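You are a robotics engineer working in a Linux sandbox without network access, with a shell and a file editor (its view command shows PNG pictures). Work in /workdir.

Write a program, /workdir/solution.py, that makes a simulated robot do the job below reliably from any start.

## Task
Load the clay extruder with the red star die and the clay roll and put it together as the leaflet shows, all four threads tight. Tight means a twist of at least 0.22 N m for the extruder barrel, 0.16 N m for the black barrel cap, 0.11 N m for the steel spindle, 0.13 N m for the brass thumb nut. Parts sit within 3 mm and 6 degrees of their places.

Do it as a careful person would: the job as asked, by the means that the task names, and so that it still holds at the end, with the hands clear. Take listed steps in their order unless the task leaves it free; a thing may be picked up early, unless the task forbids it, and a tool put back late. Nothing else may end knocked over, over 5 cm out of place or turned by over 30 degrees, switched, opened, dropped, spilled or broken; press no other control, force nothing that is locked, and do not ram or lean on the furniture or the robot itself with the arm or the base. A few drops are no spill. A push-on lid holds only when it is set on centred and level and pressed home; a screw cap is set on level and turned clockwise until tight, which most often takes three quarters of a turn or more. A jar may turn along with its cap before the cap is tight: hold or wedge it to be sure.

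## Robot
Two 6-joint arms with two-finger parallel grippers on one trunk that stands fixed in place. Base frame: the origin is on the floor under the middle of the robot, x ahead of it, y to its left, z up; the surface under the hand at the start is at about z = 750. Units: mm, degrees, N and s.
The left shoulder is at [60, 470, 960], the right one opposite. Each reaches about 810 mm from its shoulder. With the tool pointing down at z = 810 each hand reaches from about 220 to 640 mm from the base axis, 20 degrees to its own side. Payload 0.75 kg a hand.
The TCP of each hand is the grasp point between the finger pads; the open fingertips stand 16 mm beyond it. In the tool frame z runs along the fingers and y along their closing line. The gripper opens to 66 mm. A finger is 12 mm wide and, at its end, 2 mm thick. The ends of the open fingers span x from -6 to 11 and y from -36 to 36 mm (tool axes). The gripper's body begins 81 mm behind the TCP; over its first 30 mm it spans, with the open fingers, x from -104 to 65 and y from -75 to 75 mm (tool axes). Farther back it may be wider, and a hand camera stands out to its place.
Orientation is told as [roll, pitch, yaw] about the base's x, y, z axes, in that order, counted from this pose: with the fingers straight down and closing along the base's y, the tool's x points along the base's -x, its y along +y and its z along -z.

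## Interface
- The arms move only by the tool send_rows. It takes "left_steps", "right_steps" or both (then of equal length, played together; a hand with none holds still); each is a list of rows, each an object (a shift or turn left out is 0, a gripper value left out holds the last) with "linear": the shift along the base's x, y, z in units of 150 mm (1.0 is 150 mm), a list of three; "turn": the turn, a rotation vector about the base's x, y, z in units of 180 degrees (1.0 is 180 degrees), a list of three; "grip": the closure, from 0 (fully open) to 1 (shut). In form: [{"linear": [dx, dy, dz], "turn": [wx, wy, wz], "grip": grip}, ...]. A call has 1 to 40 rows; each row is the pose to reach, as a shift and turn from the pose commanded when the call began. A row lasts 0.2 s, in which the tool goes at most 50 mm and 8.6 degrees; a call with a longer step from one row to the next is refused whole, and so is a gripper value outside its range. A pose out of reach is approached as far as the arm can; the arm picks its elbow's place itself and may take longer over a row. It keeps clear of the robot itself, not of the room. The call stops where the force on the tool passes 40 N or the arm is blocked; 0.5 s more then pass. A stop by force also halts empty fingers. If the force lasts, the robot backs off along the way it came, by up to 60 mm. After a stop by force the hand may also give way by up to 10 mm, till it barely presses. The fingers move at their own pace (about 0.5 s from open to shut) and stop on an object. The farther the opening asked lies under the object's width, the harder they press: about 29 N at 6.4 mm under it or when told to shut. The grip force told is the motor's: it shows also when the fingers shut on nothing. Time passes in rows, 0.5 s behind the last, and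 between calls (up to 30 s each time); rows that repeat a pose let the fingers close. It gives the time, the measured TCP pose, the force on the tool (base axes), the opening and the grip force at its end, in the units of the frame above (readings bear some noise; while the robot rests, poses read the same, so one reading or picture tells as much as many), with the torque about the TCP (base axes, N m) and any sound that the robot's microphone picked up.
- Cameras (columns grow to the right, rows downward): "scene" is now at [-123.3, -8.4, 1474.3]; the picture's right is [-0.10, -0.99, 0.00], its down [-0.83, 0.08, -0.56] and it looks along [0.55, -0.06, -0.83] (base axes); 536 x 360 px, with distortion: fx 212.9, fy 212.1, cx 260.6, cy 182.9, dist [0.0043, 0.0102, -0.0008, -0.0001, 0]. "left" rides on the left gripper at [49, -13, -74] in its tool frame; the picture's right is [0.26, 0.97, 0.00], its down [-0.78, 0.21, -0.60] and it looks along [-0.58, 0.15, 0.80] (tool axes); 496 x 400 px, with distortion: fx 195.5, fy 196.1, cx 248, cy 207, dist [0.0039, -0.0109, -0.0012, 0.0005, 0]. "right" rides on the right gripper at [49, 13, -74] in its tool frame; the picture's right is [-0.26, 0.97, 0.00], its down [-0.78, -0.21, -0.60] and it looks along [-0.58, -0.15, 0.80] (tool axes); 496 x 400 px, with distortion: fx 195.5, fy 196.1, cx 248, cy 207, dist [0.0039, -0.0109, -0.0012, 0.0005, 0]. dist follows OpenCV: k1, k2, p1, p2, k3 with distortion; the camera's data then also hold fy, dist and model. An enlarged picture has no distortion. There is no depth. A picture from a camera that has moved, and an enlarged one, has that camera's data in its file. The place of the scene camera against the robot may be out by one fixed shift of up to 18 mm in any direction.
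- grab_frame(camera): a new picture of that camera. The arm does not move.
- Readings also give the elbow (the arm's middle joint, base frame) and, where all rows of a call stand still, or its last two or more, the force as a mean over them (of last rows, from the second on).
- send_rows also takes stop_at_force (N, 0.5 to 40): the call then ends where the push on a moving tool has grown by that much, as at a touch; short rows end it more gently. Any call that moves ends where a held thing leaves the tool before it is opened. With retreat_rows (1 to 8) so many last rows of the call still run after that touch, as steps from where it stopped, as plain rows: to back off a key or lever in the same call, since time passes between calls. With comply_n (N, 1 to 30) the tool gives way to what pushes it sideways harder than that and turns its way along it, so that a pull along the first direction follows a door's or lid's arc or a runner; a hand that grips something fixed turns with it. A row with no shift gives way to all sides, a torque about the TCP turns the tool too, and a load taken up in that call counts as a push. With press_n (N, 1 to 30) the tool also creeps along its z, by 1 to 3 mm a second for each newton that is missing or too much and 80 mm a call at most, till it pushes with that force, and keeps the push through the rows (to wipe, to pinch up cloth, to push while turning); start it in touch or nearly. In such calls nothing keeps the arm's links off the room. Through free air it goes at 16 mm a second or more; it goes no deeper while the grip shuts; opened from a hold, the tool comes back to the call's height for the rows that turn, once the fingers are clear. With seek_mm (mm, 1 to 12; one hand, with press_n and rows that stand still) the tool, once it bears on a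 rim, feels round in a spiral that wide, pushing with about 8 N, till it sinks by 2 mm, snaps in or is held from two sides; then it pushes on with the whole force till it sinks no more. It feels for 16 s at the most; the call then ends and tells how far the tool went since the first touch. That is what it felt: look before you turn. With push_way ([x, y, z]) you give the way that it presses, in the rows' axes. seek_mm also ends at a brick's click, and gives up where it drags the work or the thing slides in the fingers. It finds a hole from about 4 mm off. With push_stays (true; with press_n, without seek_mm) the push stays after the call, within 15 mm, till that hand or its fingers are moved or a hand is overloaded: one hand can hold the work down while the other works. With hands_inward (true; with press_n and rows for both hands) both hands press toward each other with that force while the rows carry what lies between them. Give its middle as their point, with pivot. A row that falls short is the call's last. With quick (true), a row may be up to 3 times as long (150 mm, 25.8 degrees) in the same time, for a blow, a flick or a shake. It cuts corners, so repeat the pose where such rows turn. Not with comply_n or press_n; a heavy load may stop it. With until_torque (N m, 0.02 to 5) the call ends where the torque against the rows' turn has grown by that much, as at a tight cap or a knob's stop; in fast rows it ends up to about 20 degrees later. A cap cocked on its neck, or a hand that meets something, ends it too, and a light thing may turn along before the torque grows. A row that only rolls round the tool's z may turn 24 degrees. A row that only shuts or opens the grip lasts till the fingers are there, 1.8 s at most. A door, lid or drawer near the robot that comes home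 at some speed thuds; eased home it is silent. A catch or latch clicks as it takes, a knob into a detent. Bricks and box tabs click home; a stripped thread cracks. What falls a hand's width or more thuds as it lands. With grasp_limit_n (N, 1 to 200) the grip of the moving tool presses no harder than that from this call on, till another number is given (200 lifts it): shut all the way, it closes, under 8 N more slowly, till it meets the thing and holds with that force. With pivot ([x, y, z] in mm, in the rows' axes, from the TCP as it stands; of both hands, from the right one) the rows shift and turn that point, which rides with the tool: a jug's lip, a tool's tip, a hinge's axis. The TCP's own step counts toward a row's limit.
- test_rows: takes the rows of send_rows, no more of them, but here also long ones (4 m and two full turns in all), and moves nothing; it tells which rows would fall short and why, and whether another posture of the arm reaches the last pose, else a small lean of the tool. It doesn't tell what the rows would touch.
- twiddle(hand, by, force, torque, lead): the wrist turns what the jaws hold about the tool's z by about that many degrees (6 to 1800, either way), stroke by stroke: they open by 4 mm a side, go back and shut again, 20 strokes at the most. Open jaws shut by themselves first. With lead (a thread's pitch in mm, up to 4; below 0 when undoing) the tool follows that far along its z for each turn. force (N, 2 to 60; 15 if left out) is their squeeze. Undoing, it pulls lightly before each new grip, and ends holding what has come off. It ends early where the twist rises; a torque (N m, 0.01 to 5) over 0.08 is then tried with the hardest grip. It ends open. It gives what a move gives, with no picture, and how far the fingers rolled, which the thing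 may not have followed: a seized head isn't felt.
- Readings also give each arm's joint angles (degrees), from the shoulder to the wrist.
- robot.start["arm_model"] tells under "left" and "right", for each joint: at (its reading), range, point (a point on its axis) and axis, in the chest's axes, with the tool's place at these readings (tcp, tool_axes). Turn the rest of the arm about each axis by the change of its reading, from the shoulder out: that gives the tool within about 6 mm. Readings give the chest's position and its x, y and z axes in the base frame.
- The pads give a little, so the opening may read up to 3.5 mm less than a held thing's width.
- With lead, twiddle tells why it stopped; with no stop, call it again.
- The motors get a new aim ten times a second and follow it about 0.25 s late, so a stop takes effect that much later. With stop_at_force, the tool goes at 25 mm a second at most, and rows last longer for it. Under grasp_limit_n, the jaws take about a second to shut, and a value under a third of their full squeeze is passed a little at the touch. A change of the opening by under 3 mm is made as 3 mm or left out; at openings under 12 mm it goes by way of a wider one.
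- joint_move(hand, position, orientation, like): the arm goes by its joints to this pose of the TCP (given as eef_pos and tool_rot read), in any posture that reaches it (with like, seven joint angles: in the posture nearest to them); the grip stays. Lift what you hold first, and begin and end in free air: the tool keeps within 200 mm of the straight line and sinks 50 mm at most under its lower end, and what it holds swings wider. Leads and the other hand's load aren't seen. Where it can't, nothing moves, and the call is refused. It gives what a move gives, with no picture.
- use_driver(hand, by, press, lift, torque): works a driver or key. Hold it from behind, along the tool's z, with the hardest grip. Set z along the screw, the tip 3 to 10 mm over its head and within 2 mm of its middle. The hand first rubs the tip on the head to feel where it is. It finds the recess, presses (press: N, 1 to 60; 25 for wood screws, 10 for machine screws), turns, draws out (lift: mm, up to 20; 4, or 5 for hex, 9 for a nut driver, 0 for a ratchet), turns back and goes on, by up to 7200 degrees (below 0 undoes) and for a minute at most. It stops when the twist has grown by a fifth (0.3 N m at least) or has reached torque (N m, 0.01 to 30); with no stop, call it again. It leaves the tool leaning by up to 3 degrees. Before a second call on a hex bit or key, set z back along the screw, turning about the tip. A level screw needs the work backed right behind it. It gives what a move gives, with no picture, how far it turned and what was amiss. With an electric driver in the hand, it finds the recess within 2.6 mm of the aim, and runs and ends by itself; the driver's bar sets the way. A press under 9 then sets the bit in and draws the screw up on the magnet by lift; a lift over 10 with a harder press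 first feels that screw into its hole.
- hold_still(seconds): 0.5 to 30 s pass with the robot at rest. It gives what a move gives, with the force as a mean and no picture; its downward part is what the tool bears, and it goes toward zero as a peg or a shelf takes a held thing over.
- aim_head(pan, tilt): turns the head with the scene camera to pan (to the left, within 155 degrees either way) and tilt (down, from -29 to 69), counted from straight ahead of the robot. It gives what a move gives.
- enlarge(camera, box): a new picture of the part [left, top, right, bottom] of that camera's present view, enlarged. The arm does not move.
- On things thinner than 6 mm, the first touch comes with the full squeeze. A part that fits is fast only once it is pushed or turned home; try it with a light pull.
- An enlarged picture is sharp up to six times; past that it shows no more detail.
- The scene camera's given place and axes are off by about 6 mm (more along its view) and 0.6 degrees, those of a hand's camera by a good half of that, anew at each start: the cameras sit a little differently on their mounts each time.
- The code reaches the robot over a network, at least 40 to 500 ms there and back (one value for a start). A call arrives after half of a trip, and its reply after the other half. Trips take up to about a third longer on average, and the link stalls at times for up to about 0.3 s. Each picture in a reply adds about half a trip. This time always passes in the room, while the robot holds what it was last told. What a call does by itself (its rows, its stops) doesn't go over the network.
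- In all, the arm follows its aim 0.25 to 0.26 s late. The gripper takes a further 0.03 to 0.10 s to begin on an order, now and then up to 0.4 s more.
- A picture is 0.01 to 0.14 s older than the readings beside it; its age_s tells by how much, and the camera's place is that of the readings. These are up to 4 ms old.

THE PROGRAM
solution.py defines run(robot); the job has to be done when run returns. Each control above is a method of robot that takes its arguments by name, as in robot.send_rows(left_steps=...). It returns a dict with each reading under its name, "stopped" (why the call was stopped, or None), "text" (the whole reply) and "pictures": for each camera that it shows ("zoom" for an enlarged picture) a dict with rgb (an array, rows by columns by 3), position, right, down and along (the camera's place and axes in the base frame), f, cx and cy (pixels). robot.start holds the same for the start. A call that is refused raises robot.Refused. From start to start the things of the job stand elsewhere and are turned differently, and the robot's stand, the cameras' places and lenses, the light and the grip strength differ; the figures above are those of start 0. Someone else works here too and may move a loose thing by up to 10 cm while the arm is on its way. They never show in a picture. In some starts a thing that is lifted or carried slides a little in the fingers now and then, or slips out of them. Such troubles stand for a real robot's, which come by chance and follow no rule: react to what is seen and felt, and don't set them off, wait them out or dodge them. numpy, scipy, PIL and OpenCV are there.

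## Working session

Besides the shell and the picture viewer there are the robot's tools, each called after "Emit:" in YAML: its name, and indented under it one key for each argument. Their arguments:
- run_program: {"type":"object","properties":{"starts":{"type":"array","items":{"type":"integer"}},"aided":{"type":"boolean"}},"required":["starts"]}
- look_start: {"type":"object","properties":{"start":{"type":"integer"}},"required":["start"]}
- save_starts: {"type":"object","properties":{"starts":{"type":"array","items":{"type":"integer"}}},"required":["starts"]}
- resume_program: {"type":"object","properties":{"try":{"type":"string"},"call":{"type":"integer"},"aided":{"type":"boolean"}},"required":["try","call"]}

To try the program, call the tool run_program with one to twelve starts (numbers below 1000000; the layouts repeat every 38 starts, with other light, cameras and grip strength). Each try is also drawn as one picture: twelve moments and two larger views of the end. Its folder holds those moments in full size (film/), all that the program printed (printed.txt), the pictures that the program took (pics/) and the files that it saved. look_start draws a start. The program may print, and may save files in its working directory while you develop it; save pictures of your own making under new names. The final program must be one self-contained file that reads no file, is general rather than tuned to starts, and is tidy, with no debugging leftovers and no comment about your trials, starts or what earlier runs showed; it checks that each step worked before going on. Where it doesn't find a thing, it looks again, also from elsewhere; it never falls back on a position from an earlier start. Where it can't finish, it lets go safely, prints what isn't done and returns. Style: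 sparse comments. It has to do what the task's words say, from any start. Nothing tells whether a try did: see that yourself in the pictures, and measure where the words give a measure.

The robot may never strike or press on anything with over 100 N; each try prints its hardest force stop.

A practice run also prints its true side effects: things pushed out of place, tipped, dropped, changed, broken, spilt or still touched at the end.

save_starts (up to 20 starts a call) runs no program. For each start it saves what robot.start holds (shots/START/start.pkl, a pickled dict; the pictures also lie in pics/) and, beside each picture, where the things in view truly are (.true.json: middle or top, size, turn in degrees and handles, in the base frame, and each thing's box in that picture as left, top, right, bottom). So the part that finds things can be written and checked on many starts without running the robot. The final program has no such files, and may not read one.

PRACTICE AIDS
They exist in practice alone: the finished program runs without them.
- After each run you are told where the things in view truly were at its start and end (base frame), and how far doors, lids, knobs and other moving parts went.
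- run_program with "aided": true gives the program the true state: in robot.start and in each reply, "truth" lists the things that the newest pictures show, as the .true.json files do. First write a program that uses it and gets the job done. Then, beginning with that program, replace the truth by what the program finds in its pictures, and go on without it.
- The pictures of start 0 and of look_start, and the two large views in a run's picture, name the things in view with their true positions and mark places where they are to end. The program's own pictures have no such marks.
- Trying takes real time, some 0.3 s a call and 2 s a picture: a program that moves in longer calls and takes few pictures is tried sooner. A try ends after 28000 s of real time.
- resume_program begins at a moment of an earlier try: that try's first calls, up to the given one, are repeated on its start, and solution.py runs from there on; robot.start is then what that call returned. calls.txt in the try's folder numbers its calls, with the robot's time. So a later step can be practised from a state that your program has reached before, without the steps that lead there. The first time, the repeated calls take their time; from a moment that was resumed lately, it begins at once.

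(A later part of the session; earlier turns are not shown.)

```bash
cd /workdir/dev; cat src/80_job.py
```

```text
# ---------------------------------------------------------------- the job

class Step:
    """Heights are those of the part's foot over the stand's: where it enters, is let go and ends.

    Fingers that come within `rim` of the axis land on the host. `slips` long strokes finish a slow-rising thread."""

    def __init__(self, kind, host, focus, entry, rest, seat, turns=0, torque=0.0, twists=(), slips=0, rim=0.0):
        self.kind, self.host, self.focus, self.rim = kind, host, block_corners(*focus), rim
        self.entry, self.rest, self.seat = entry, rest, seat
        self.turns, self.torque, self.twists, self.slips = turns, torque, twists, slips
        self.period = 90 if kind is HANDLE else kind.period


LEANS = (0, -15, 15, -28, -40, -52, -62, -75, -90)
STEPS = [Step(DIE, STAND, (-22, 22, -22, 22, 0, 19), 74, 66, 66, rim=23),
         Step(BARREL, DIE, (-20, 20, -20, 20, 65, 93), 84, 68, 62.2, 3, 0.22, grips(52, 13, 7, LEANS)),
         Step(CLAY, BARREL, (-15, 15, -15, 15, 50, 57), 154, 115, 84, rim=23),
         Step(PISTON, BARREL, (-15, 15, -15, 15, 10, 25), 154, 141.5, 140),
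         Step(CAP, BARREL, (-25, 25, -25, 25, 18, 41), 154, 149, 143, 3, 0.16, grips(48, 18, 9, LEANS)),
         Step(SPINDLE, CAP, (-16, 16, -16, 16, 36, 73), 183, 170.6, 164.6, 4, 0.11, grips(30, 43, 6, LEANS)),
         Step(HANDLE, SPINDLE, (-56, 56, -12, 12, 0, 13), 236.5, 213.5, 213.5),
         Step(NUT, SPINDLE, (-14, 14, -14, 14, 0, 14), 236.5, 231, 225, 6, 0.13, grips(27, 9, 5, LEANS), 3),
         Step(SLIDE, STAND, (-56, 56, -28, 28, 0, 17), 21, 12, 12)]
FOCUS = {STAND: block_corners(-35, 35, -30, 30, 55, 76), **{step.kind: step.focus for step in STEPS}}
STANDING = (0.2, 0.2, 2.5, 4, 4, 0.5)
RAILS = block_corners(-62, 62, -62, 62, 0, 22)
SLIDE_END = pose((0, -15, 0), (0, 0, 90))
SLIDE_WAYS = (((-80, 28), (-80, 8), (-45, 8), (-12, 8), (0, 0)), ((-98, 28), (-98, 15), (-45, 15), (7, 15), (0, 0)))


def hues(view, T):
    """The log ratios red/green and green/blue over a patch round this pose."""
    return tones(view.sample(view.project(carry(T, plane_grid((9, 9), 1.0, 0.0)))))[1:]


def groping(count, height):
    """Moves (x, y, z, twist) for a part caught at that height: a hop to the next spot of a spiral, and a rub there."""
    x, y = 1.05 * np.sqrt(count - 1) * np.array([np.cos(2.4 * count), np.sin(2.4 * count)])
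    hop = [(x, y, height + z, 0) for z in (4, 4, 2, 0, -2)] if count > 1 else []
    turns = np.linspace(0, 2 * np.pi, 17)[1:]
    sway = 2.5 * np.sqrt(np.abs(np.sin(turns / 2)))
    z, twist = max(height - 4.5, -4), min(3 + count, 6)
    return hop + [(x + r * np.cos(1.5 * a), y + r * np.sin(1.5 * a), z, twist * np.sin(2 * a))
                  for r, a in zip(sway, turns)]


class Job(Hands):
    def __init__(self, robot):
        super().__init__(robot)
        self.square = self.to_turn = 0.0
        self.free_torques, self.tried, self.unseen = [], [], []

    def goal(self, kind, height):
        return self.room.places[STAND] @ shift(z=height) @ (SLIDE_END if kind is SLIDE else spin(2, self.square))

    def turned(self, tools, angle, centre=None):
        centre = self.room.places[STAND][:3, 3] if centre is None else centre
        return pose(centre) @ spin(2, angle) @ pose(-centre) @ tools

    # ------------------------------------------------------------ planning

    def placings(self, arm, grip, step):
        """How the arm can bring a part in this grip to its place, or None."""
        solids = self.room.obstacles(arm, [step.kind], parked=True)
        places = self.goal(step.kind, step.rest) @ spin(2, np.arange(0, 360, step.period or 6))
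        tools = places @ grip.tool
        if step.kind is SLIDE:
            paths = np.array([[T @ shift(x, 0, z) @ grip.tool for x, z in way] for T, way in zip(places, SLIDE_WAYS)])
            return self.stance(arm, grip, np.concatenate([paths, raised_by(tools, 8, 30)[:, None]], 1), solids, (0, 5))
        paths = np.stack([shift(z=step.entry - step.rest + 18) @ tools, tools, raised_by(tools, 20, 40)], 1)
        twisting = awkwardness(arm.postures(self.turned(tools, -45))).min(-1) if step.turns else 0.0
        return self.stance(arm, grip, paths, solids, 0.5 * np.minimum(twisting, 4))

    def ways_to_pick(self, place, choices):
        """(cost, stance) for each of the choices (cost, arm, grip) that can take a thing there, best first."""
        ways = [(cost, self.pickings(arm, grip, place)) for cost, arm, grip in choices]
        return sorted([(cost + stance.cost, stance) for cost, stance in ways if stance], key=first)

    def plan(self, step):
        """How to take the part, and where to put it down first if it cannot go straight to its place."""
        kind, place = step.kind, self.room.places[step.kind]
        anyhow = [(grip.cost + self.tried.count((arm, grip)), arm, grip) for arm in self.arms for grip in kind.grips]
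        placings = [(cost, self.placings(arm, grip, step)) for cost, arm, grip in anyhow if grip not in kind.spare]
        finals = sorted([(cost + 2 * s.cost, s.arm, s.grip) for cost, s in placings if s], key=first)
        if not finals:
            raise Trouble(f"neither hand can put the {kind.name} in its place")
        best = min([(cost, stance, None) for cost, stance in self.ways_to_pick(place, finals)],
                   key=first, default=(np.inf, None, None))
        firsts = self.ways_to_pick(place, anyhow)[:8] if best[0] > finals[0][0] + 9 else []
        for extra, between in self.restings(kind) if firsts else ():
            downs = self.ways_to_pick(between, [(cost + extra + 4, s.arm, s.grip) for cost, s in firsts])
            if downs and downs[0][0] + finals[0][0] + 1 < best[0]:
                cost, down = downs[0]
                nexts = self.ways_to_pick(between, finals[:6])
                cost += nexts[0][0] if nexts else 60
                if cost < best[0]:
                    best = (cost, next(s for _, s in firsts if (s.arm, s.grip) == (down.arm, down.grip)), down)
        if best[1] is None:
            raise Trouble(f"neither hand can take the {kind.name}")
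        note("plan", kind, best[0], finals[0][0], best[1].arm.name, best[1].grip.pitch, best[1].grip.tool[:3, 3], best[2] and best[2].tools[-1][:3, 3])
        return best[1:]

    def strokes(self, step):
        """The arm and grip with the longest easy stroke: a stance whose poses run clockwise."""
        best = None
        for arm, grip in itertools.product(self.arms, step.twists):
            solids = self.room.obstacles(arm, [step.kind], parked=True)
            tools = self.goal(step.kind, step.seat) @ spin(2, -np.arange(0, 360, 5)) @ grip.tool
            high = shift(z=step.rest - step.seat) @ tools
            postures = [arm.postures(T).swapaxes(0, 1) for T in (tools, high, raised_by(high, 20, 40))]
            for q, upper, away in zip(*postures):
                cost = np.maximum.reduce([awkwardness(q), awkwardness(upper), awkwardness(away)])
                cost[~(np.abs(np.roll(q, -1, 0) - q).max(1) < 14)] = np.inf
                good = np.isfinite(cost)
                if good.any():
                    cost[good] += np.where(self.room.arm_gaps(arm, q[good], grip.opening, solids) > 0.5, 0, np.inf)
                for count in (25, 19, 15, 11, 8, 6):
                    runs = (np.arange(72)[:, None] + np.arange(count)) % 72
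                    total = cost[runs].max(1) + grip.cost / 2 + 45 / count + self.tried.count((arm, grip))
                    if total.min() < (np.inf if best is None else best.cost):
                        run = runs[total.argmin()]
                        best = Stance(arm, grip, total.min(), tools[run], q[run])
        if best is None:
            raise Trouble(f"neither hand can turn the {step.kind.name}")
        note("strokes", best.arm.name, best.grip.pitch, best.cost, 5 * len(best.tools) - 5, best.joints[0], best.joints[-1])
        return best

    # ------------------------------------------------------------ looking at the assembly

    def find_axis(self, arm, kind, near):
        """Looks at a part of the assembly and moves the whole to where that is seen."""
        self.viewpoint(arm, kind, FOCUS[kind], near)
        place, middle = self.room.places[kind], FOCUS[kind].mean(0)
        support, seen = self.look(arm, kind, [place], 7, FOCUS[kind]).find(kind.shape, [place], 7, STANDING)
        if support < 0.45:
            raise Trouble(f"the {kind.name} is not where it should be")
        self.move_assembly(shift(*(carry(seen, middle) - carry(place, middle))[:2]))

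    def find_rails(self, arm, near):
        """Fits the stand's foot, and makes sure at which end of the rails the stop is."""
        self.viewpoint(arm, STAND, RAILS, near)
        stand = self.room.places[STAND]
        look = self.look(arm, STAND, [stand], 9, RAILS)
        support, seen = look.find(STAND.shape, [stand @ spin(2, yaw) for yaw in (0, -2, 2, -4, 4)], 7, STANDING)
        if support < 0.45:
            raise Trouble("the stand's rails are not to be seen")
        self.move_assembly(seen @ inv(stand))
        if self.perched is None and faces_back(look.view, look.screens, seen):
            self.room.places[STAND] = seen @ spin(2, 180)
            raise Trouble("the stand faces the other way")

    def find_square(self, arm):
        """Sees how the spindle's square is turned."""
        look = self.look(arm, SPINDLE, [self.room.places[SPINDLE]], 2, SQUARE.corners)
        _, place = look.fit(SPINDLE.shape, self.room.places[SPINDLE], (0.2, 0.2, 0.2, 1, 1, 1), (1.5, 0.8, 0.45))
        fits = [look.fit(SQUARE, place @ spin(2, yaw), (0.1, 0.1, 8, 0.6, 0.6, 0.6), (1, 0.6, 0.4, 0.25, 0.25))
                for yaw in range(0, 90, 6)]
        support, seen = max(fits, key=first)
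        note("square", support, wrap(heading((inv(self.goal(SPINDLE, 0)) @ seen)[:3, 0]), 90), heading(seen[:3, 0]), truth(self, SPINDLE))
        if support > 0.6:
            self.square += wrap(heading((inv(self.goal(SPINDLE, 0)) @ seen)[:3, 0]), 90)

    def find_slide(self):
        """(support, pose) of the slide near the rails, by what it hides of the stand and the board."""
        place = self.room.places[STAND]
        look = self.look(self.head, STAND, [place], 25, RAILS)
        look.screens = self.room.things([STAND, SLIDE])
        view, stand = look.view, look.find(STAND.shape, [place], 5, STANDING)[1]
        points = carry(stand, plane_grid((70, 115), 1.0, 13.0)).reshape(-1, 3)
        on_board = (np.abs(carry(inv(self.board.frame), points)[:, :2]) < BOARD_HALF - 12).all(1)
        points = points[on_board & in_sight(view, points, look.screens + [(STAND.shape, stand)])]
        pale = view.sample(view.project(points)[None], paints(view.rgb, self.board.colour(view))["pale"])[0]

        def covered(T):
            return pale[SLIDE.shape.hides(carry(inv(T), points), carry(inv(T), view.eye), -0.6)]

        seen = stand @ shift(z=12) @ SLIDE_END
        along, aside = [shift(x) for x in range(-45, 10)], [shift(y=y) for y in range(-8, 9)]
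        turns, finely = spin(2, np.arange(-12, 12.1, 1.5)), [shift(x / 2) for x in range(-8, 9)]
        for moves in (along, turns, aside, turns, aside, finely):
            seen = max((seen @ move for move in moves), key=lambda T: np.sum(covered(T) - 0.4))
        return covered(seen).sum() / max(len(covered(seen)), 500), place @ inv(stand) @ seen

    def seen_in_place(self, step):
        """(support, pose) of a part on the assembly by the scene camera; clay and piston are told by colour alone."""
        kind, goal = step.kind, self.goal(step.kind, step.seat)
        if kind is SLIDE:
            return self.find_slide()
        if kind in (CLAY, PISTON):
            barrel = self.room.places[BARREL]
            red, yellow = hues(self.look(self.head, BARREL, [barrel], 0).view, barrel @ shift(z=92))
            return np.mean((yellow > red / 5.5) & (yellow < red) if kind is CLAY else yellow >= red), goal
        goal = self.room.places[kind] if kind in self.built else goal
        turns = range(0, kind.period or 1, 5)
        guesses = [goal @ pose((0, 0, z), (0, 0, yaw)) for z in (0, -2, 2, 4, 6, 8, 10, 12) for yaw in turns]
        look = self.look(self.head, kind, guesses, 5)
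        support, seen = look.find(kind.shape, guesses, 1.5, (0.5, 0.5, 3, 0.7, 0.7, 2))
        return support * np.mean(hues(look.view, seen @ shift(z=18))[0] > 0.15) if kind is DIE else support, seen

    def check_not_fallen(self, kind, found, least=0.6):
        """A part that should be in its place but is more clearly found elsewhere is loose again."""
        note("fallen?", kind, found[0], least)
        if found[0] > least:
            self.built.remove(kind)
            self.room.places[kind] = found[1]
            raise Trouble(f"the {kind.name} did not stay in its place")

    def inspect(self, step):
        """Checks that a part which the hand has left is in its place."""
        kind = step.kind
        self.survey()
        support, seen = self.seen_in_place(step)
        off = inv(self.goal(kind, step.seat)) @ seen
        note("inspect", kind, support, off[:3, 3], heading(off[:, 0]), truth(self, kind))
        askew = kind is SLIDE and (not -2.2 < off[0, 3] < 4 or abs(off[1, 3]) > 3.5 or abs(heading(off[:, 0])) > 6)
        if support < 0.5:
            self.check_not_fallen(kind, self.seek(kind))
            self.unseen.append(kind)
        elif askew or off[2, 3] > {DIE: 5.5, HANDLE: 6.5}.get(kind, np.inf):
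            self.built.remove(kind)
            self.room.places[kind], self.perched = seen, kind
            raise Trouble(f"the {kind.name} is not seated")

    def take_stock(self, step):
        """After a mishap the part may have fallen off its place, or into it."""
        kind, survey = step.kind, self.survey()
        if kind in self.built:
            support = self.seen_in_place(step)[0]
            found = self.seek(kind) if support < 0.6 else survey.find(kind)
            self.check_not_fallen(kind, found, min(support + 0.1, 0.6) if step.turns else 0.6)
        elif kind is not self.perched and survey.scores.get(kind, 0.0) < 0.6:
            support, seen = self.seen_in_place(step)
            note("in place?", kind, support)
            if support > 0.66:
                self.count_in(step, seen if kind is HANDLE else self.goal(kind, step.seat))

    def count_in(self, step, place):
        self.built.append(step.kind)
        self.room.places[step.kind] = place @ shift(z=step.seat - (inv(self.room.places[STAND]) @ place)[2, 3])
        self.to_turn, self.free_torques = 360.0 * step.turns, []

    # ------------------------------------------------------------ putting in

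    def placing(self, arm, grip, step):
        stance = self.placings(arm, grip, step)
        if stance is None:
            raise Trouble(f"the {step.kind.name} cannot be put in place as it is held")
        return stance

    def fetch(self, step):
        """Takes the part in a grip in which it can go in, by way of the board if need be; gives the arm."""
        kind = step.kind
        for _ in range(4):
            score = self.survey().scores.get(kind, 0.0)
            if kind is not self.perched and score < (0.55 if len(self.tried) > 1 else 0.3):
                score, place = self.seek(kind)
                if score < 0.35:
                    raise Trouble(f"the {kind.name} is nowhere to be seen")
                self.room.places[kind] = place
            taking, down = self.plan(step)
            self.tried.append((taking.arm, taking.grip))
            if down is None and kind is SLIDE:
                self.make_way(taking.arm)
                self.find_rails(taking.arm, self.placing(taking.arm, taking.grip, step).joints[0])
            self.pick(taking)
            if down is None:
                return taking.arm
            self.put_down(down)
        raise Trouble(f"no good grip on the {kind.name} was found")

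    def bring(self, arm, step):
        """Takes the held part to just before its place; gives the tool's poses on the way in."""
        if step.kind is not SLIDE:
            self.find_axis(arm, step.host, self.placing(arm, arm.held, step).joints[0])
        if step.kind is HANDLE:
            self.find_square(arm)
        stance = self.placing(arm, arm.held, step)
        note("placing", stance.cost, stance.joints[1])
        self.go(arm, stance.joints[0])
        self.check_hold(arm)
        return stance.tools[:-1] @ inv(stance.grip.tool) @ arm.held.tool

    def insert(self, arm, tool, depth):
        """Lowers the held part by `depth` to the tool's pose, groping where it catches; gives that pose as felt."""
        foot = inv(arm.held.tool)[:3, 3]

        def off():
            return carry(arm.tool, foot) - carry(tool, foot)

        for above, stride in ((8, 6), (4, 3)):
            if off()[2] > depth + above + 1:
                arm.line(nudged(tool, (0, 0, depth + above)), stride)
        arm.settle(nudged(tool, (0, 0, depth + 2.5)), 0.9, foot)
        note("over", off(), turn_between(tool, arm.tool))
        catches, lowest = 0, off()[2]
        home, inside = min(depth / 4, 3), 4 if arm.held.kind is HANDLE else max(depth - 5, 4)
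        while lowest > 1.2 and catches < (1 if lowest < home else 2 if lowest < 2.5 else 4 if lowest < inside else 14):
            if catches:
                moves = groping(catches, lowest)
            else:
                moves = [(0, 0, z, 0) for z in np.linspace(lowest, max(lowest - 7, -3), 4)[1:]]
            arm.trace([nudged(tool, move[:3], move[3] * UP, carry(tool, foot)) for move in moves])
            note("down", catches, off(), turn_between(tool, arm.tool), arm.reading("force"))
            if off()[2] > max(lowest - 1.5, 1.2):
                catches += 1
                continue
            lowest = off()[2]
            if catches:
                tool = nudged(tool, off() * [0.8, 0.8, 0], turn_between(tool, arm.tool) * UP, carry(tool, foot))
            catches = 0
        return tool

    @staticmethod
    def let_settle(arm):
        """Opens the fingers for a moment, so that the part lies flat on what is under it."""
        arm.relax()
        arm.follow([arm.width + 7, 0])
        if not arm.held.fits(arm.width):
            raise Trouble(f"the fingers lost the {arm.held.kind.name}")

    def push_slide(self, arm, way):
        """Takes the slide in just over the rails, sets it down and pushes it to the stop midway between them."""
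        stand, foot = self.room.places[STAND], inv(arm.held.tool)[:3, 3]
        aside, onward = stand[:3, 0], stand[:3, 1]
        for T in way[1:3]:
            arm.line(T, 7)
            arm.settle(T, 1.8, foot, 0.5)
        arm.line(way[3], 8)
        lift = way[3][2, 3] - way[4][2, 3]
        tool = self.insert(arm, nudged(way[3], -lift * UP), lift - 3.5)
        self.let_settle(arm)
        reached = steer = 0.0
        for pushed in range(0, 34, 4):
            shares = np.r_[np.linspace(0, 1, 9)[1:], 1]
            sways = steer + 1.5 * np.sin(2 * np.pi * shares) * (pushed < 8)
            arm.trace([nudged(tool, (pushed + 4 * share) * onward + sway * aside - 2 * UP)
                       for share, sway in zip(shares, sways)])
            before, reached = reached, (arm.tool - tool)[:3, 3] @ onward
            steer = np.clip(steer - 0.9 * (inv(stand) @ arm.carried)[0, 3], -3.5, 3.5)
            note("slide", pushed + 4, reached, (inv(self.room.places[STAND]) @ arm.carried)[:3, 3], arm.reading("force"), truth(self, SLIDE))
            if pushed and reached < min(before + 1.5, pushed - 5):
                break
        arm.trace(2 * [nudged(tool, (reached + 5.5) * onward + steer * aside - UP)])
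        return way[-1]

    def is_in(self, arm, step, goal, depth):
        """Whether the part in the fingers has gone far enough to be let go."""
        if step.kind is not SLIDE:
            self.measure_hold(arm, 0.22 if step.kind is PISTON else 0.1)
        off = inv(goal) @ arm.carried
        tilt = angle_between(off[:3, 2], UP)
        note("rest", off[:3, 3], tilt, truth(self, step.kind))
        if step.kind is SLIDE and abs(off[0, 3]) > 10:
            return False
        return off[2, 3] < np.clip(0.48 * depth, 3.5, 6) and tilt < 11 and arm.held.fits(arm.width)

    def put_in(self, arm, step):
        kind = step.kind
        for _ in range(3):
            way, depth = self.bring(arm, step), step.entry - step.rest
            fingers = carry(arm.held.tool, hand_points(arm.width)[0])
            short = depth - fingers[norm(fingers[:, :2]) < step.rim, 2].min(initial=depth)
            note("short", short)
            if kind is SLIDE:
                tool = self.push_slide(arm, way)
            else:
                tool = self.insert(arm, shift(z=short) @ way[-1], depth - short)
                arm.relax()
            goal = tool @ inv(arm.held.tool)
            if self.is_in(arm, step, goal, depth - short):
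                break
            for T in way[-2::-1]:
                arm.line(T, 8)
        else:
            raise Trouble(f"the {kind.name} does not go in")
        width, middle = arm.width + 9 if kind is PISTON else arm.held.opening, carry(arm.carried, kind.shape.middle)
        arm.held = None
        self.count_in(step, goal)
        if step.turns:
            self.room.places[kind] = goal
            self.start_thread(arm, middle)
        elif kind is SLIDE:
            arm.grip(width)
        self.let_go(arm, width)

    # ------------------------------------------------------------ screwing

    def swing_path(self, arm, q, tool, start, end, centre=None):
        """Postures for the tool turned about the assembly's axis, as far as the arm can follow."""
        path = []
        for T in self.turned(tool, np.linspace(start, end, int(abs(end - start) / 7.6) + 2)[1:], centre):
            last, q = q, arm.posture_near(T, q)
            if not (np.isfinite(awkwardness(q)) and np.abs(q - last).max() < 30):
                break
            path.append(q)
        return path or [arm.joints]

    def start_thread(self, arm, centre):
        """Turns the part a little in the grip that brought it, as far as there is room."""
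        before = arm.tool
        path = [arm.joints] + self.swing_path(arm, arm.joints, shift(z=-2) @ before, 0, -75, centre)
        gaps = self.room.arm_gaps(arm, path, arm.width + 16, self.room.obstacles(arm, self.built))
        arm.follow(path[:np.r_[gaps < min(gaps[0] - 1, 4), True].argmax()])
        self.to_turn += turn_between(before, arm.tool)[2]

    def thread_height(self, step):
        return step.seat + (step.rest - step.seat) * max(self.to_turn, 0) / (360 * step.turns)

    def turns_due(self, step, span, slip, felt):
        """Long strokes while the thread is known to run free, then short ones till the twist is felt."""
        while self.to_turn > -25 or not self.tight(step, felt):
            if self.to_turn < -500:
                self.to_turn = 0.0
                raise Trouble(f"the {step.kind.name} does not get tight")
            yield min(self.to_turn - 20, span) if self.to_turn > 40 and felt[-1] < step.torque else 10.0
        yield from step.slips * [min(span, slip)]

    def screw(self, step):
        kind, stance = step.kind, self.strokes(step)
        arm, grip, span = stance.arm, stance.grip, 5.0 * (len(stance.tools) - 1)
        self.tried.append((arm, grip))
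        self.make_way(arm)
        arm.grip(grip.opening)
        start = inv(self.goal(kind, step.seat)) @ stance.tools[0]
        self.room.places[kind] = self.goal(kind, self.thread_height(step))
        self.find_axis(arm, kind, stance.joints[0])
        tool = self.room.places[kind] @ start
        self.go(arm, arm.line_path(raised_by(tool, 20, 40), stance.joints[0], 99)[-1])
        arm.line(raised_by(tool, 3, 3), 8)
        arm.settle(tool, 2.0, upright=0.6)
        angle, lift, felt = 0.0, 0.0, [0.0, 0.0]
        for turn in self.turns_due(step, span, min(25 + 0.6 * abs(grip.pitch), 50), felt):
            path = []
            if angle == 0 or angle + turn > span:
                tool = self.goal(kind, self.thread_height(step) + lift) @ start
                path = self.swing_path(arm, arm.joints, tool, -angle, 0)
                path, angle = [grip.opening] + path + path[-1:] + [0], 0.0
            q = path[-2] if path else arm.joints
            turning = self.swing_path(arm, q, shift(z=-1.5) @ tool, -angle, -angle - turn)
            arm.follow(path + turning + 2 * turning[-1:])
            if not grip.fits(arm.width):
                raise Trouble(f"the {kind.name} is not between the fingers")
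            angle, self.to_turn = angle + turn, self.to_turn - turn
            off = (arm.tool - self.turned(self.goal(kind, self.thread_height(step)) @ start, -angle))[:3, 3]
            if path:
                lift = np.clip(lift - 0.4 * off[2], -5, 5)
            if self.to_turn < -25 and norm(off[:2]) > 10:
                break  # so tight that the stand goes along
            torque = arm.reading("ft_torque")[2]
            felt.append(torque - np.median(self.free_torques) if len(self.free_torques) > 2 else 0.0)
            if felt[-1] < 0.4 * step.torque + 0.03 and self.to_turn > -80:
                self.free_torques.append(torque)
            note("stroke", self.to_turn, arm.width, torque, felt[-1], off, truth(self, kind, arm.name) if self.to_turn < 25 else "")
        arm.grip(grip.opening)
        self.let_go(arm, grip.opening)
        self.to_turn, self.room.places[kind] = 0.0, self.goal(kind, step.seat)
        if kind is SPINDLE:
            self.find_axis(arm, kind, arm.joints)
            self.find_square(arm)

    def tight(self, step, felt):
        """Whether the last torques, less the arm's own friction, show a tight thread. They ebb before they are read."""
        needed = step.torque
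        return (felt[-1] > 2 * needed + 0.15 or (len(felt) > 5 and np.mean(felt[-4:]) > needed + 0.04)
                or (len(felt) > 12 and np.mean(felt[-10:]) > 0.6 * needed and max(felt[-10:]) > needed + 0.03)
                or (self.to_turn < -300 and np.mean(felt[-25:]) > 0.35 * needed))

    def finish(self, step):
        """Does a step, anew after each mishap."""
        def attempt(again):
            if again:
                self.free_hands()
                self.take_stock(step)
            if step.kind not in self.built:
                self.put_in(self.fetch(step), step)
            if step.turns:
                self.screw(step)
            self.inspect(step)

        self.tried, self.blanks = [], []
        retrying(attempt, range(9))


def run(robot):
    job, to_do = Job(robot), list(STEPS)
    try:
        job.get_ready()
        while to_do:
            job.finish(to_do[0])
            del to_do[0]
        if job.unseen:
            print(f"All steps were made, but not seen in place: {', '.join(kind.name for kind in job.unseen)}.")
        else:
            print("The extruder is loaded and put together.")
    except Trouble as trouble:
        print(f"Stopped, because {trouble}. Not done: {', '.join(step.kind.name for step in to_do)}.")
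    if job.room is not None:
        with contextlib.suppress(Trouble):
            job.free_hands()
```

```bash
cd /workdir/dev; cat src/70_hands.py
```

```text
# ---------------------------------------------------------------- looking, reaching and gripping

RETREATS = ((20, 45, 0), (35, 30, 0), (45, 0, 0), (5, 50, 0), (25, 15, 0), (10, 20, 50), (5, 0, 70), (0, 30, 0),
            (15, 0, 0))
LIFTS = ((50, 0, 0), (45, 20, 0), (30, 0, 0), (25, 35, 0), (12, 0, 100))


def awkwardness(q):
    """What a posture costs; infinite where the arm cannot hold it."""
    with np.errstate(invalid="ignore", divide="ignore"):
        cost = (np.abs(q[..., 3]) / 120 + np.abs(q[..., 5]) / 240 + 25 / np.abs(q[..., 4]) + 20 / (q[..., 2] - 12)
                + 0.22 * np.maximum(39 - q[..., 2], 0) + 2 * ~within_limits(q, 9))
        return np.where(within_limits(q) & (np.abs(q[..., 4]) > 7) & (q[..., 2] > 23), cost, np.inf)


def nearest_turn(tools, T):
    return tools[np.einsum("nij,ij->n", tools[:, :3, :3], T[:3, :3]).argmax()]


def raised_by(tools, height, back=0.0):
    """Tool poses drawn back along the fingers and lifted within the plane between them."""
    closing = tools[..., :3, 1]
    moved = tools.copy()
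    moved[..., :3, 3] += height * unit(UP - closing * closing[..., 2:]) - back * tools[..., :3, 2]
    return moved


class Stance:
    """Tool poses that an arm can take one after the other, with the postures for them."""

    def __init__(self, arm, grip, cost, tools, joints):
        self.arm, self.grip, self.cost, self.tools, self.joints = arm, grip, cost, tools, joints


class Hands:
    """What both arms do with the things in the room."""

    def __init__(self, robot):
        self.link = Link(robot)
        self.head = Head(self.link)
        self.arms = Arm(self.link, "left"), Arm(self.link, "right")
        self.board = self.room = self.taken = self.perched = None
        self.built, self.sighted, self.blanks = [], {}, []

    # ------------------------------------------------------------ getting ready

    def get_ready(self):
        retrying(self.start, (50, 56, 44, 50))

    def start(self, tilt):
        for arm in self.arms:
            if self.room is None:
                arm.swing(arm.home)
            else:
                self.park(arm)
        self.link.call("aim_head", pan=0, tilt=tilt)
        self.head.correction = np.eye(4)
        self.board = Board(self.head)
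        self.room, self.built = Room(self.board.frame, self.arms), []
        self.survey(self.board.tiles)
        for arm in self.arms:
            self.calibrate(arm)
            self.park(arm)

    def over_board(self, arm, reach, swing, z, tilt=0, lean=0, roll=0):
        """Takes the hand over the board if it can get there."""
        swing += (arm.side * -self.board.frame[1, 3]) / 12
        out = pose(shoulder(arm.side) * [1, 1, 0], (0, 0, -arm.side * swing))
        turn = spin(1, tilt) @ spin(0, arm.side * lean) @ TOOL_DOWN @ spin(2, arm.side * roll)
        q = np.clip(arm.postures(out @ shift(reach, 0, z) @ turn)[0], JOINT_LOW + 8, JOINT_HIGH - 8)
        free = np.isfinite(q).all() and self.room.arm_gaps(arm, q, arm.width, self.room.obstacles(arm))[0] > 14
        if free:
            self.go(arm, q)
            arm.rest()
        return free

    def calibrate(self, arm):
        """The hand's camera finds itself over the board from many postures."""
        arm.sightings = []
        for lookout in ((400, 35, 950, 0, 0, 0), (480, 50, 940, -25, 0, 70), (430, 25, 930, 10, 15, -80),
                        (500, 45, 960, 0, -15, 150), (620, 55, 940, -40, 0, -150), (520, 30, 920, -15, 25, 30),
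                        (450, 55, 930, -10, -25, -40), (500, 45, 915, 0, 0, -130), (600, 50, 930, -40, -10, 110),
                        (560, 45, 950, -55, 0, 175), (540, 35, 940, -35, 0, 0), (470, 45, 950, -20, 10, -10)):
            if self.over_board(arm, *lookout):
                found = self.board.locate(arm.wide(), len(arm.sightings) < 3)
                note("cal", arm.name, None if found is None else np.r_[turn_between(arm.camera_now(), found[0]), found[0][:3, 3] - arm.camera_now()[:3, 3]])
                if found is not None:
                    arm.learn(*found)
        if len(arm.sightings) < 5:
            raise Trouble(f"the {arm.name} camera cannot find itself over the board")

    # ------------------------------------------------------------ finding things

    def surveyor(self, tiles):
        view = top_view(tiles, self.board.frame)
        return Survey(self.room, view, self.board.colour(view))

    def move_assembly(self, change):
        for kind in self.built:
            self.room.places[kind] = change @ self.room.places[kind]

    def survey(self, tiles=None):
        """Finds the stand and the loose things with the scene camera."""
        if tiles is None:
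            self.make_way(self.head)
            tiles = self.board.tiles_of(self.head)
        survey, places = self.surveyor(tiles), self.room.places
        if not self.built:
            survey.find_leaflet()
            score, stand = survey.find(STAND)
            note("survey", STAND, score, stand)
            if score < 0.4:
                raise Trouble("the stand is not to be seen")
            places[STAND], self.built = stand @ spin(2, 180 * faces_back(survey.view, [], stand)), [STAND]
        else:
            survey.screens += [(kind.shape, places[kind]) for kind in self.built[1:]]
            score, stand = survey.judge(STAND, places[STAND])
            del survey.screens[len(self.room.fixed):]
            if score < 0.45:
                score, stand = survey.find(STAND)
            note("survey", STAND, score, stand)
            if score > 0.4:
                moved = inv(places[STAND]) @ stand
                moved = shift(*moved[:2, 3]) @ spin(2, wrap(heading(moved[:, 0]), 180))
                self.move_assembly(places[STAND] @ moved @ inv(places[STAND]))
        kept = {kind: T for kind, T in places.items() if kind in self.built or kind is self.perched}
        for kind, T in kept.items():
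            survey.explain(kind.shape, T)
        found = survey.find_all([kind for kind in LOOSE if kind not in kept], 0.3)
        for kind, T in self.sighted.items():
            if kind in found and kind.distance(T, found[kind]) < 20:
                found[kind] = T
        self.room.places = {**kept, **found}
        return survey

    def seek(self, kind):
        """(score, pose) of a thing sought all over the table and on the stand, at last through the hands' cameras."""
        best = (0.0, None)
        for camera, swing in [(self.head, None)] + list(itertools.product(self.arms, (55, 25))):
            if best[0] > 0.6:
                break
            known = self.room.things([kind, STAND]) + self.blanks
            if swing is not None:
                self.make_way(camera)
                if not self.over_board(camera, 390, swing, 1040, -12):
                    continue
                known += finger_screens(camera.tool, camera.width)
            survey = self.surveyor(self.board.tiles_of(camera, wide=True))
            survey.screens.append((STAND.shape, self.room.places[STAND]))
            for shape, T in known:
                survey.explain(shape, T)
            best = max(best, survey.find(kind), key=first)
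            note("seek", kind, best[0])
        return best

    def screens(self, arm, but=(), tool=None):
        tool = arm.tool if tool is None else tool
        solids = finger_screens(tool, arm.width) + self.room.things(but)
        if arm.held is not None and arm.held.kind not in but:
            solids.append((arm.held.kind.shape, tool @ inv(arm.held.tool)))
        return solids

    def look(self, camera, kind, places, span, focus=None):
        """An enlarged picture that takes in a thing, or a part of it, within span of these places."""
        points = np.concatenate([carry(T, kind.shape.corners if focus is None else focus) for T in places])
        points = np.concatenate([points + span * way for way in np.r_[np.eye(3), -np.eye(3)[:2]]])
        if camera is self.head:
            return Look(camera.close_up(points) or camera.wide(), self.room.things([kind]))
        camera.rest()
        view, screens = camera.close_up(points) or camera.wide(), self.screens(camera, [kind])
        if camera.held is not None and camera.held.kind is kind:
            return Look(view, screens, view.pose[:3, 2], camera.tool[:3, :3])
        return Look(view, screens)

    def viewpoint(self, arm, kind, focus, near):
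        """Goes to a posture close to the given one from which the hand's camera sees that part of the thing."""
        T = self.room.places[kind]
        middle = carry(T, focus.mean(0))
        edges = kind.shape.edges[:, :3]
        edges = carry(T, edges[((edges >= focus.min(0)) & (edges <= focus.max(0))).all(1)][::3])
        facing = heading(arm.tool_at(near)[:3, 2] + 0.1 * unit(middle - shoulder(arm.side)))
        tools = []
        for turn, down, aside, low, distance in itertools.product(
                (0, -25, 25), (25, 40, 55), (0, -30, 30), (0, 15, 28), (105, 140, 190)):
            sight = spin(2, facing + turn)[:3, :3] @ spin(1, down)[:3, 0]
            level = spin(2, facing + turn + aside) @ spin(1, down - low - 53) @ TOOL_DOWN
            tools.append(pose(middle - sight * distance - level[:3, :3] @ arm.mount[:3, 3]) @ level)
        tools = np.array(tools)
        q = arm.postures(tools)
        cost = awkwardness(q) + np.nan_to_num(np.abs(q - near) @ [2, 2, 2, 1, 1, 1]) / 100
        cost += norm(tools[:, :3, 3] - middle)[:, None] / 60
        solids, lens, best = self.room.obstacles(arm), copy.copy(arm.lens), (np.inf, None)
        for index in zip(*np.unravel_index(np.argsort(cost, axis=None), cost.shape)):
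            if cost[index] >= best[0]:
                break
            tool = tools[index[0]]
            lens.pose = tool @ arm.mount
            if lens.margin(lens.project(middle)) < 45:
                continue
            total = cost[index] + 8 * (1 - in_sight(lens, edges, self.screens(arm, [kind], tool)).mean())
            if total < best[0] and self.room.arm_gaps(arm, q[index], arm.width, solids, arm.load())[0] > 8:
                total += 0 if self.room.passable(arm, near, q[index], [near, q[index]], 10) else 4
                best = min(best, (total, q[index]), key=first)
        if best[1] is None:
            raise Trouble(f"no place from which to look at the {kind.name}")
        arm.trail.append(near)
        self.go(arm, best[1])

    def refit(self, look, kind, place):
        """(support, pose) of a thing thought to lie there; where it fits badly, other ways of lying are tried."""
        shape, middle = kind.shape, carry(place, kind.shape.middle)
        flat = self.room.over_edge(middle, shape.radius + 5) is None and kind is not self.perched
        tilt = 0.3 if flat and abs(place[2, 2]) > 0.99 else 5
        yaws = (0,) if kind.upright(place) else (0, -3, 3, -6, 6, -10, 10)
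        guesses = [nudged(place, turn=(0, 0, yaw), about=middle) for yaw in yaws]
        best = look.find(shape, guesses, 12, (tilt, tilt, 4, 5, 5, 0.8 if flat else 3))
        if best[0] > 0.85 or kind is self.perched:
            return best
        guesses = kind.lyings(middle, kind.rests)
        guesses += self.room.tipped(guesses, middle, shape.radius + 5, (-9, 8, 16, 25, 35, 46))
        guesses = [shift(z=-self.room.clearance(shape, T)[0]) @ T for T in guesses]
        support, seen = look.find(shape, guesses, 15, (5, 5, 5, 5, 5, 1 if flat else 2))
        return (support, seen) if support > max(best[0] + 0.1, 0.6) else best

    def sight(self, arm, kind):
        """Finds a loose thing anew with the hand's camera; tells whether it is where it was thought to be."""
        place, rival = self.room.places.pop(kind), LOOKALIKES.get(kind)
        self.sighted.pop(kind, None)
        look = self.look(arm, kind, [place], 14)
        support, seen = self.refit(look, kind, place)
        if rival is not None and rival not in self.built:
            rival_support, rival_seen = self.refit(look, rival, place)
            if rival_support > max(support + 0.04, 0.6):
                if rival in self.room.places:
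                    self.room.places[kind] = self.room.places[rival]
                self.room.places[rival] = self.sighted[rival] = rival_seen
                raise Trouble(f"that is the {rival.name}, not the {kind.name}")
        if support < 0.5:
            self.perched = None
            self.blanks.append((kind.shape, place))
            raise Trouble(f"the {kind.name} is not where it was")
        self.room.places[kind] = self.sighted[kind] = seen
        return kind.distance(seen, place) < 8 and angle_between(seen[:3, 2], place[:3, 2]) < 5

    # ------------------------------------------------------------ moving

    def stance(self, arm, grip, paths, solids, extra=0.0):
        """The best of these paths of tool poses, or None."""
        q = np.moveaxis(arm.postures(paths), 2, 1)
        cost = awkwardness(q).max(-1) + np.reshape(extra, (-1, 1))
        with np.errstate(invalid="ignore"):
            cost[~(np.abs(np.diff(q, axis=2)).max((2, 3)) < 55)] = np.inf
        best = None
        for index in zip(*np.unravel_index(np.argsort(cost, axis=None), cost.shape)):
            if cost[index] >= (np.inf if best is None else best.cost):
                break
            gap = self.room.arm_gaps(arm, q[index], grip.opening, solids).min()
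            total = cost[index] + 0.5 * max(3 - gap, 0) + 3 * max(-gap, 0)
            if gap > (-6 if grip is arm.held else -3) and (best is None or total < best.cost):
                best = Stance(arm, grip, total, paths[index[0]], q[index])
        return best

    def go(self, arm, q):
        for stop in self.room.route(arm, q):
            arm.trail.append(arm.joints)
            arm.swing(stop)

    def park(self, arm):
        if not arm.parked:
            self.go(arm, arm.home)

    def make_way(self, camera):
        for arm in self.arms:
            if arm is not camera:
                self.park(arm)

    def back_off(self, arm, moves):
        """Draws the hand away by the freest of the moves (up, back, level back); tells how far it fell short."""
        solids, tool, ways = self.room.obstacles(arm), arm.tool, []
        for rank, (height, back, level) in enumerate(moves):
            goal = nudged(raised_by(tool, height, back), -level * unit(tool[:3, 2] * [1, 1, 0]))
            try:
                path = np.array(arm.line_path(goal, arm.joints, 8))
            except Trouble:
                continue
            gaps = self.room.arm_gaps(arm, path, arm.width, solids, arm.load())
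            crowding = -2 * min(gaps.min(), 0) - 0.8 * min(gaps[-1], 12)
            ways.append((rank / 2 + crowding + min(awkwardness(path).max(), 20) / 2, path))
        if not ways:
            return 0.0
        path = min(ways, key=first)[1]
        arm.follow(path)
        return norm((arm.tool_at(path[-1]) - arm.tool)[:3, 3])

    # ------------------------------------------------------------ taking and leaving

    def pickings(self, arm, grip, place):
        """How the arm can come to this grip on a thing at that place, or None."""
        kind = grip.kind
        tools = place @ kind.turns @ grip.tool
        paths = np.stack([raised_by(tools, 20, 40), raised_by(tools, 12), tools], 1)
        solids = self.room.obstacles(arm, [kind], parked=True) + [(kind.shape, place)]
        return self.stance(arm, grip, paths, solids, angle_between(tools[:, :3, 2], -UP) / 60)

    def pick(self, stance):
        arm, grip, kind = stance.arm, stance.grip, stance.grip.kind
        self.make_way(arm)
        arm.grip(grip.opening)
        self.go(arm, stance.joints[0])
        if not self.sight(arm, kind):
            stance = self.pickings(arm, grip, self.room.places[kind])
            if stance is None:
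                raise Trouble(f"the {kind.name} needs another grip")
            self.go(arm, stance.joints[0])
            self.sight(arm, kind)
        turns = spin(2, np.arange(0, 360, kind.period or 1))
        tool = nearest_turn(self.sighted.pop(kind) @ turns @ grip.tool, stance.tools[-1])
        arm.line(raised_by(tool, 18))
        arm.settle(raised_by(tool, 12), 1.5)
        arm.line(raised_by(tool, 2), 5)
        arm.settle(tool, 1.2, upright=0.6)
        arm.grip(0, grasp_limit_n=kind.squeeze)
        note("shut", arm.width, arm.reading("gripper_force"))
        if not -6 < arm.width - grip.width < 2.5:
            raise Trouble(f"the fingers missed the {kind.name}")
        arm.held, self.taken, self.perched = grip.measured(arm.tool, tool @ inv(grip.tool)), stance, None
        del self.room.places[kind]
        self.lift(arm)
        self.check_hold(arm)

    def lift(self, arm):
        short = self.back_off(arm, LIFTS)
        note("lift", short)
        if short > 18:
            self.let_go(arm, arm.held.opening)
            raise Trouble("what the hand took does not come free")

    def measure_hold(self, arm, doubt=0.1):
        """Sees how the thing sits in the fingers; tells whether it could. A large slip has to be seen more clearly."""
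        kind, best = arm.held.kind, (0.0, None)
        slight = [(angle, 0) for angle in (0, -4, 4, -9, 9)]
        large = [*itertools.product((0, -4, 4), (0, -4, 4, -8, 8)), *itertools.product(range(-60, 61, 5), [0])]
        for slips, span, handicap in ((slight, 5, 0.0), (large, 14, doubt)):
            if best[0] < 0.8:
                along, closing, pads = arm.camera_now()[:3, 2], arm.tool[:3, 1], arm.tool[:3, 3]
                guesses = [nudged(arm.carried, depth * along, angle * closing, pads) for angle, depth in slips]
                look = self.look(arm, kind, guesses, span)
                support, place = look.find(kind.shape, guesses, span, (2.5, 5, 2.5, 2.5, 1.2, 2.5))
                best = max(best, (support - handicap, arm.held.measured(arm.tool, place)), key=first)
        if best[0] > 0.52:
            arm.held = best[1]
        return best[0] > 0.52

    def check_hold(self, arm):
        arm.rest()
        if not (arm.held.fits(arm.width) and self.measure_hold(arm)):
            raise Trouble(f"the {arm.held.kind.name} is not in the fingers as it should be")

    def let_go(self, arm, width):
        arm.relax()
        if arm.held is not None:
            self.room.places[arm.held.kind] = arm.carried
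        arm.grip(width, grasp_limit_n=200)
        arm.held = None
        self.back_off(arm, RETREATS)

    def restings(self, kind):
        """(cost, pose) for the ways in which a thing can rest at free spots that are handy for both arms."""
        spots = carry(self.board.frame, plane_grid(BOARD_HALF - 35, 25.0, 12.0).reshape(-1, 3))
        room = self.room.gaps(spots[:, None], kind.shape.radius, self.room.fixed + self.room.things([kind]), 120.0)
        reach = np.maximum(*(norm((spots - shoulder(arm.side))[:, :2]) for arm in self.arms))
        cost = np.where(room > 5, reach - 3 * np.minimum(room, 45), np.inf)
        for _ in range(7):
            if np.isfinite(cost).any():
                spot = spots[cost.argmin()]
                cost[norm(spots - spot) < 60] = np.inf
                for rank, rest in enumerate(kind.rests):
                    for yaw in [0] if kind.upright(rest) else range(0, kind.period or 360, 30):
                        yield 2.0 * rank, pose(spot - [0, 0, 12], (0, 0, yaw)) @ rest

    def put_down(self, stance):
        arm = stance.arm
        self.go(arm, arm.posture_near(nudged(stance.tools[-1], (0, 0, 35)), stance.joints[-1]))
        self.measure_hold(arm)
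        turns = spin(2, np.arange(0, 360, arm.held.kind.period or 1))
        tool = nearest_turn(stance.tools[-1] @ inv(stance.grip.tool) @ turns @ arm.held.tool, stance.tools[-1])
        arm.line(nudged(tool, (0, 0, 12)), 8)
        arm.settle(nudged(tool, (0, 0, 8)), 2.0)
        for depth in (1.5, 2.5, 4):
            arm.line(nudged(tool, (0, 0, -depth)), 3)
            if arm.tool[2, 3] < tool[2, 3] + 1:
                break
        self.let_go(arm, stance.grip.opening)

    def lay_aside(self, arm):
        self.lift(arm)
        ways = [(cost, self.pickings(arm, arm.held, place)) for cost, place in self.restings(arm.held.kind)]
        self.put_down(min([(cost + s.cost, s) for cost, s in ways if s], key=first, default=(0, self.taken))[1])

    def free_hand(self, arm, tries):
        """Puts down what is still held, unless it is stuck, and draws the hand back."""
        for _ in range(2):
            if arm.held is not None:
                arm.rest()
                if arm.width < 4:
                    arm.held = None
                else:
                    with contextlib.suppress(Trouble):
                        self.lay_aside(arm)
        if arm.held is not None or (tries < 3 and not arm.parked):
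            self.let_go(arm, min(arm.width + 16, Arm.OPEN))
        self.park(arm)

    def free_hands(self):
        for arm in self.arms:
            retrying(functools.partial(self.free_hand, arm), range(5))
```

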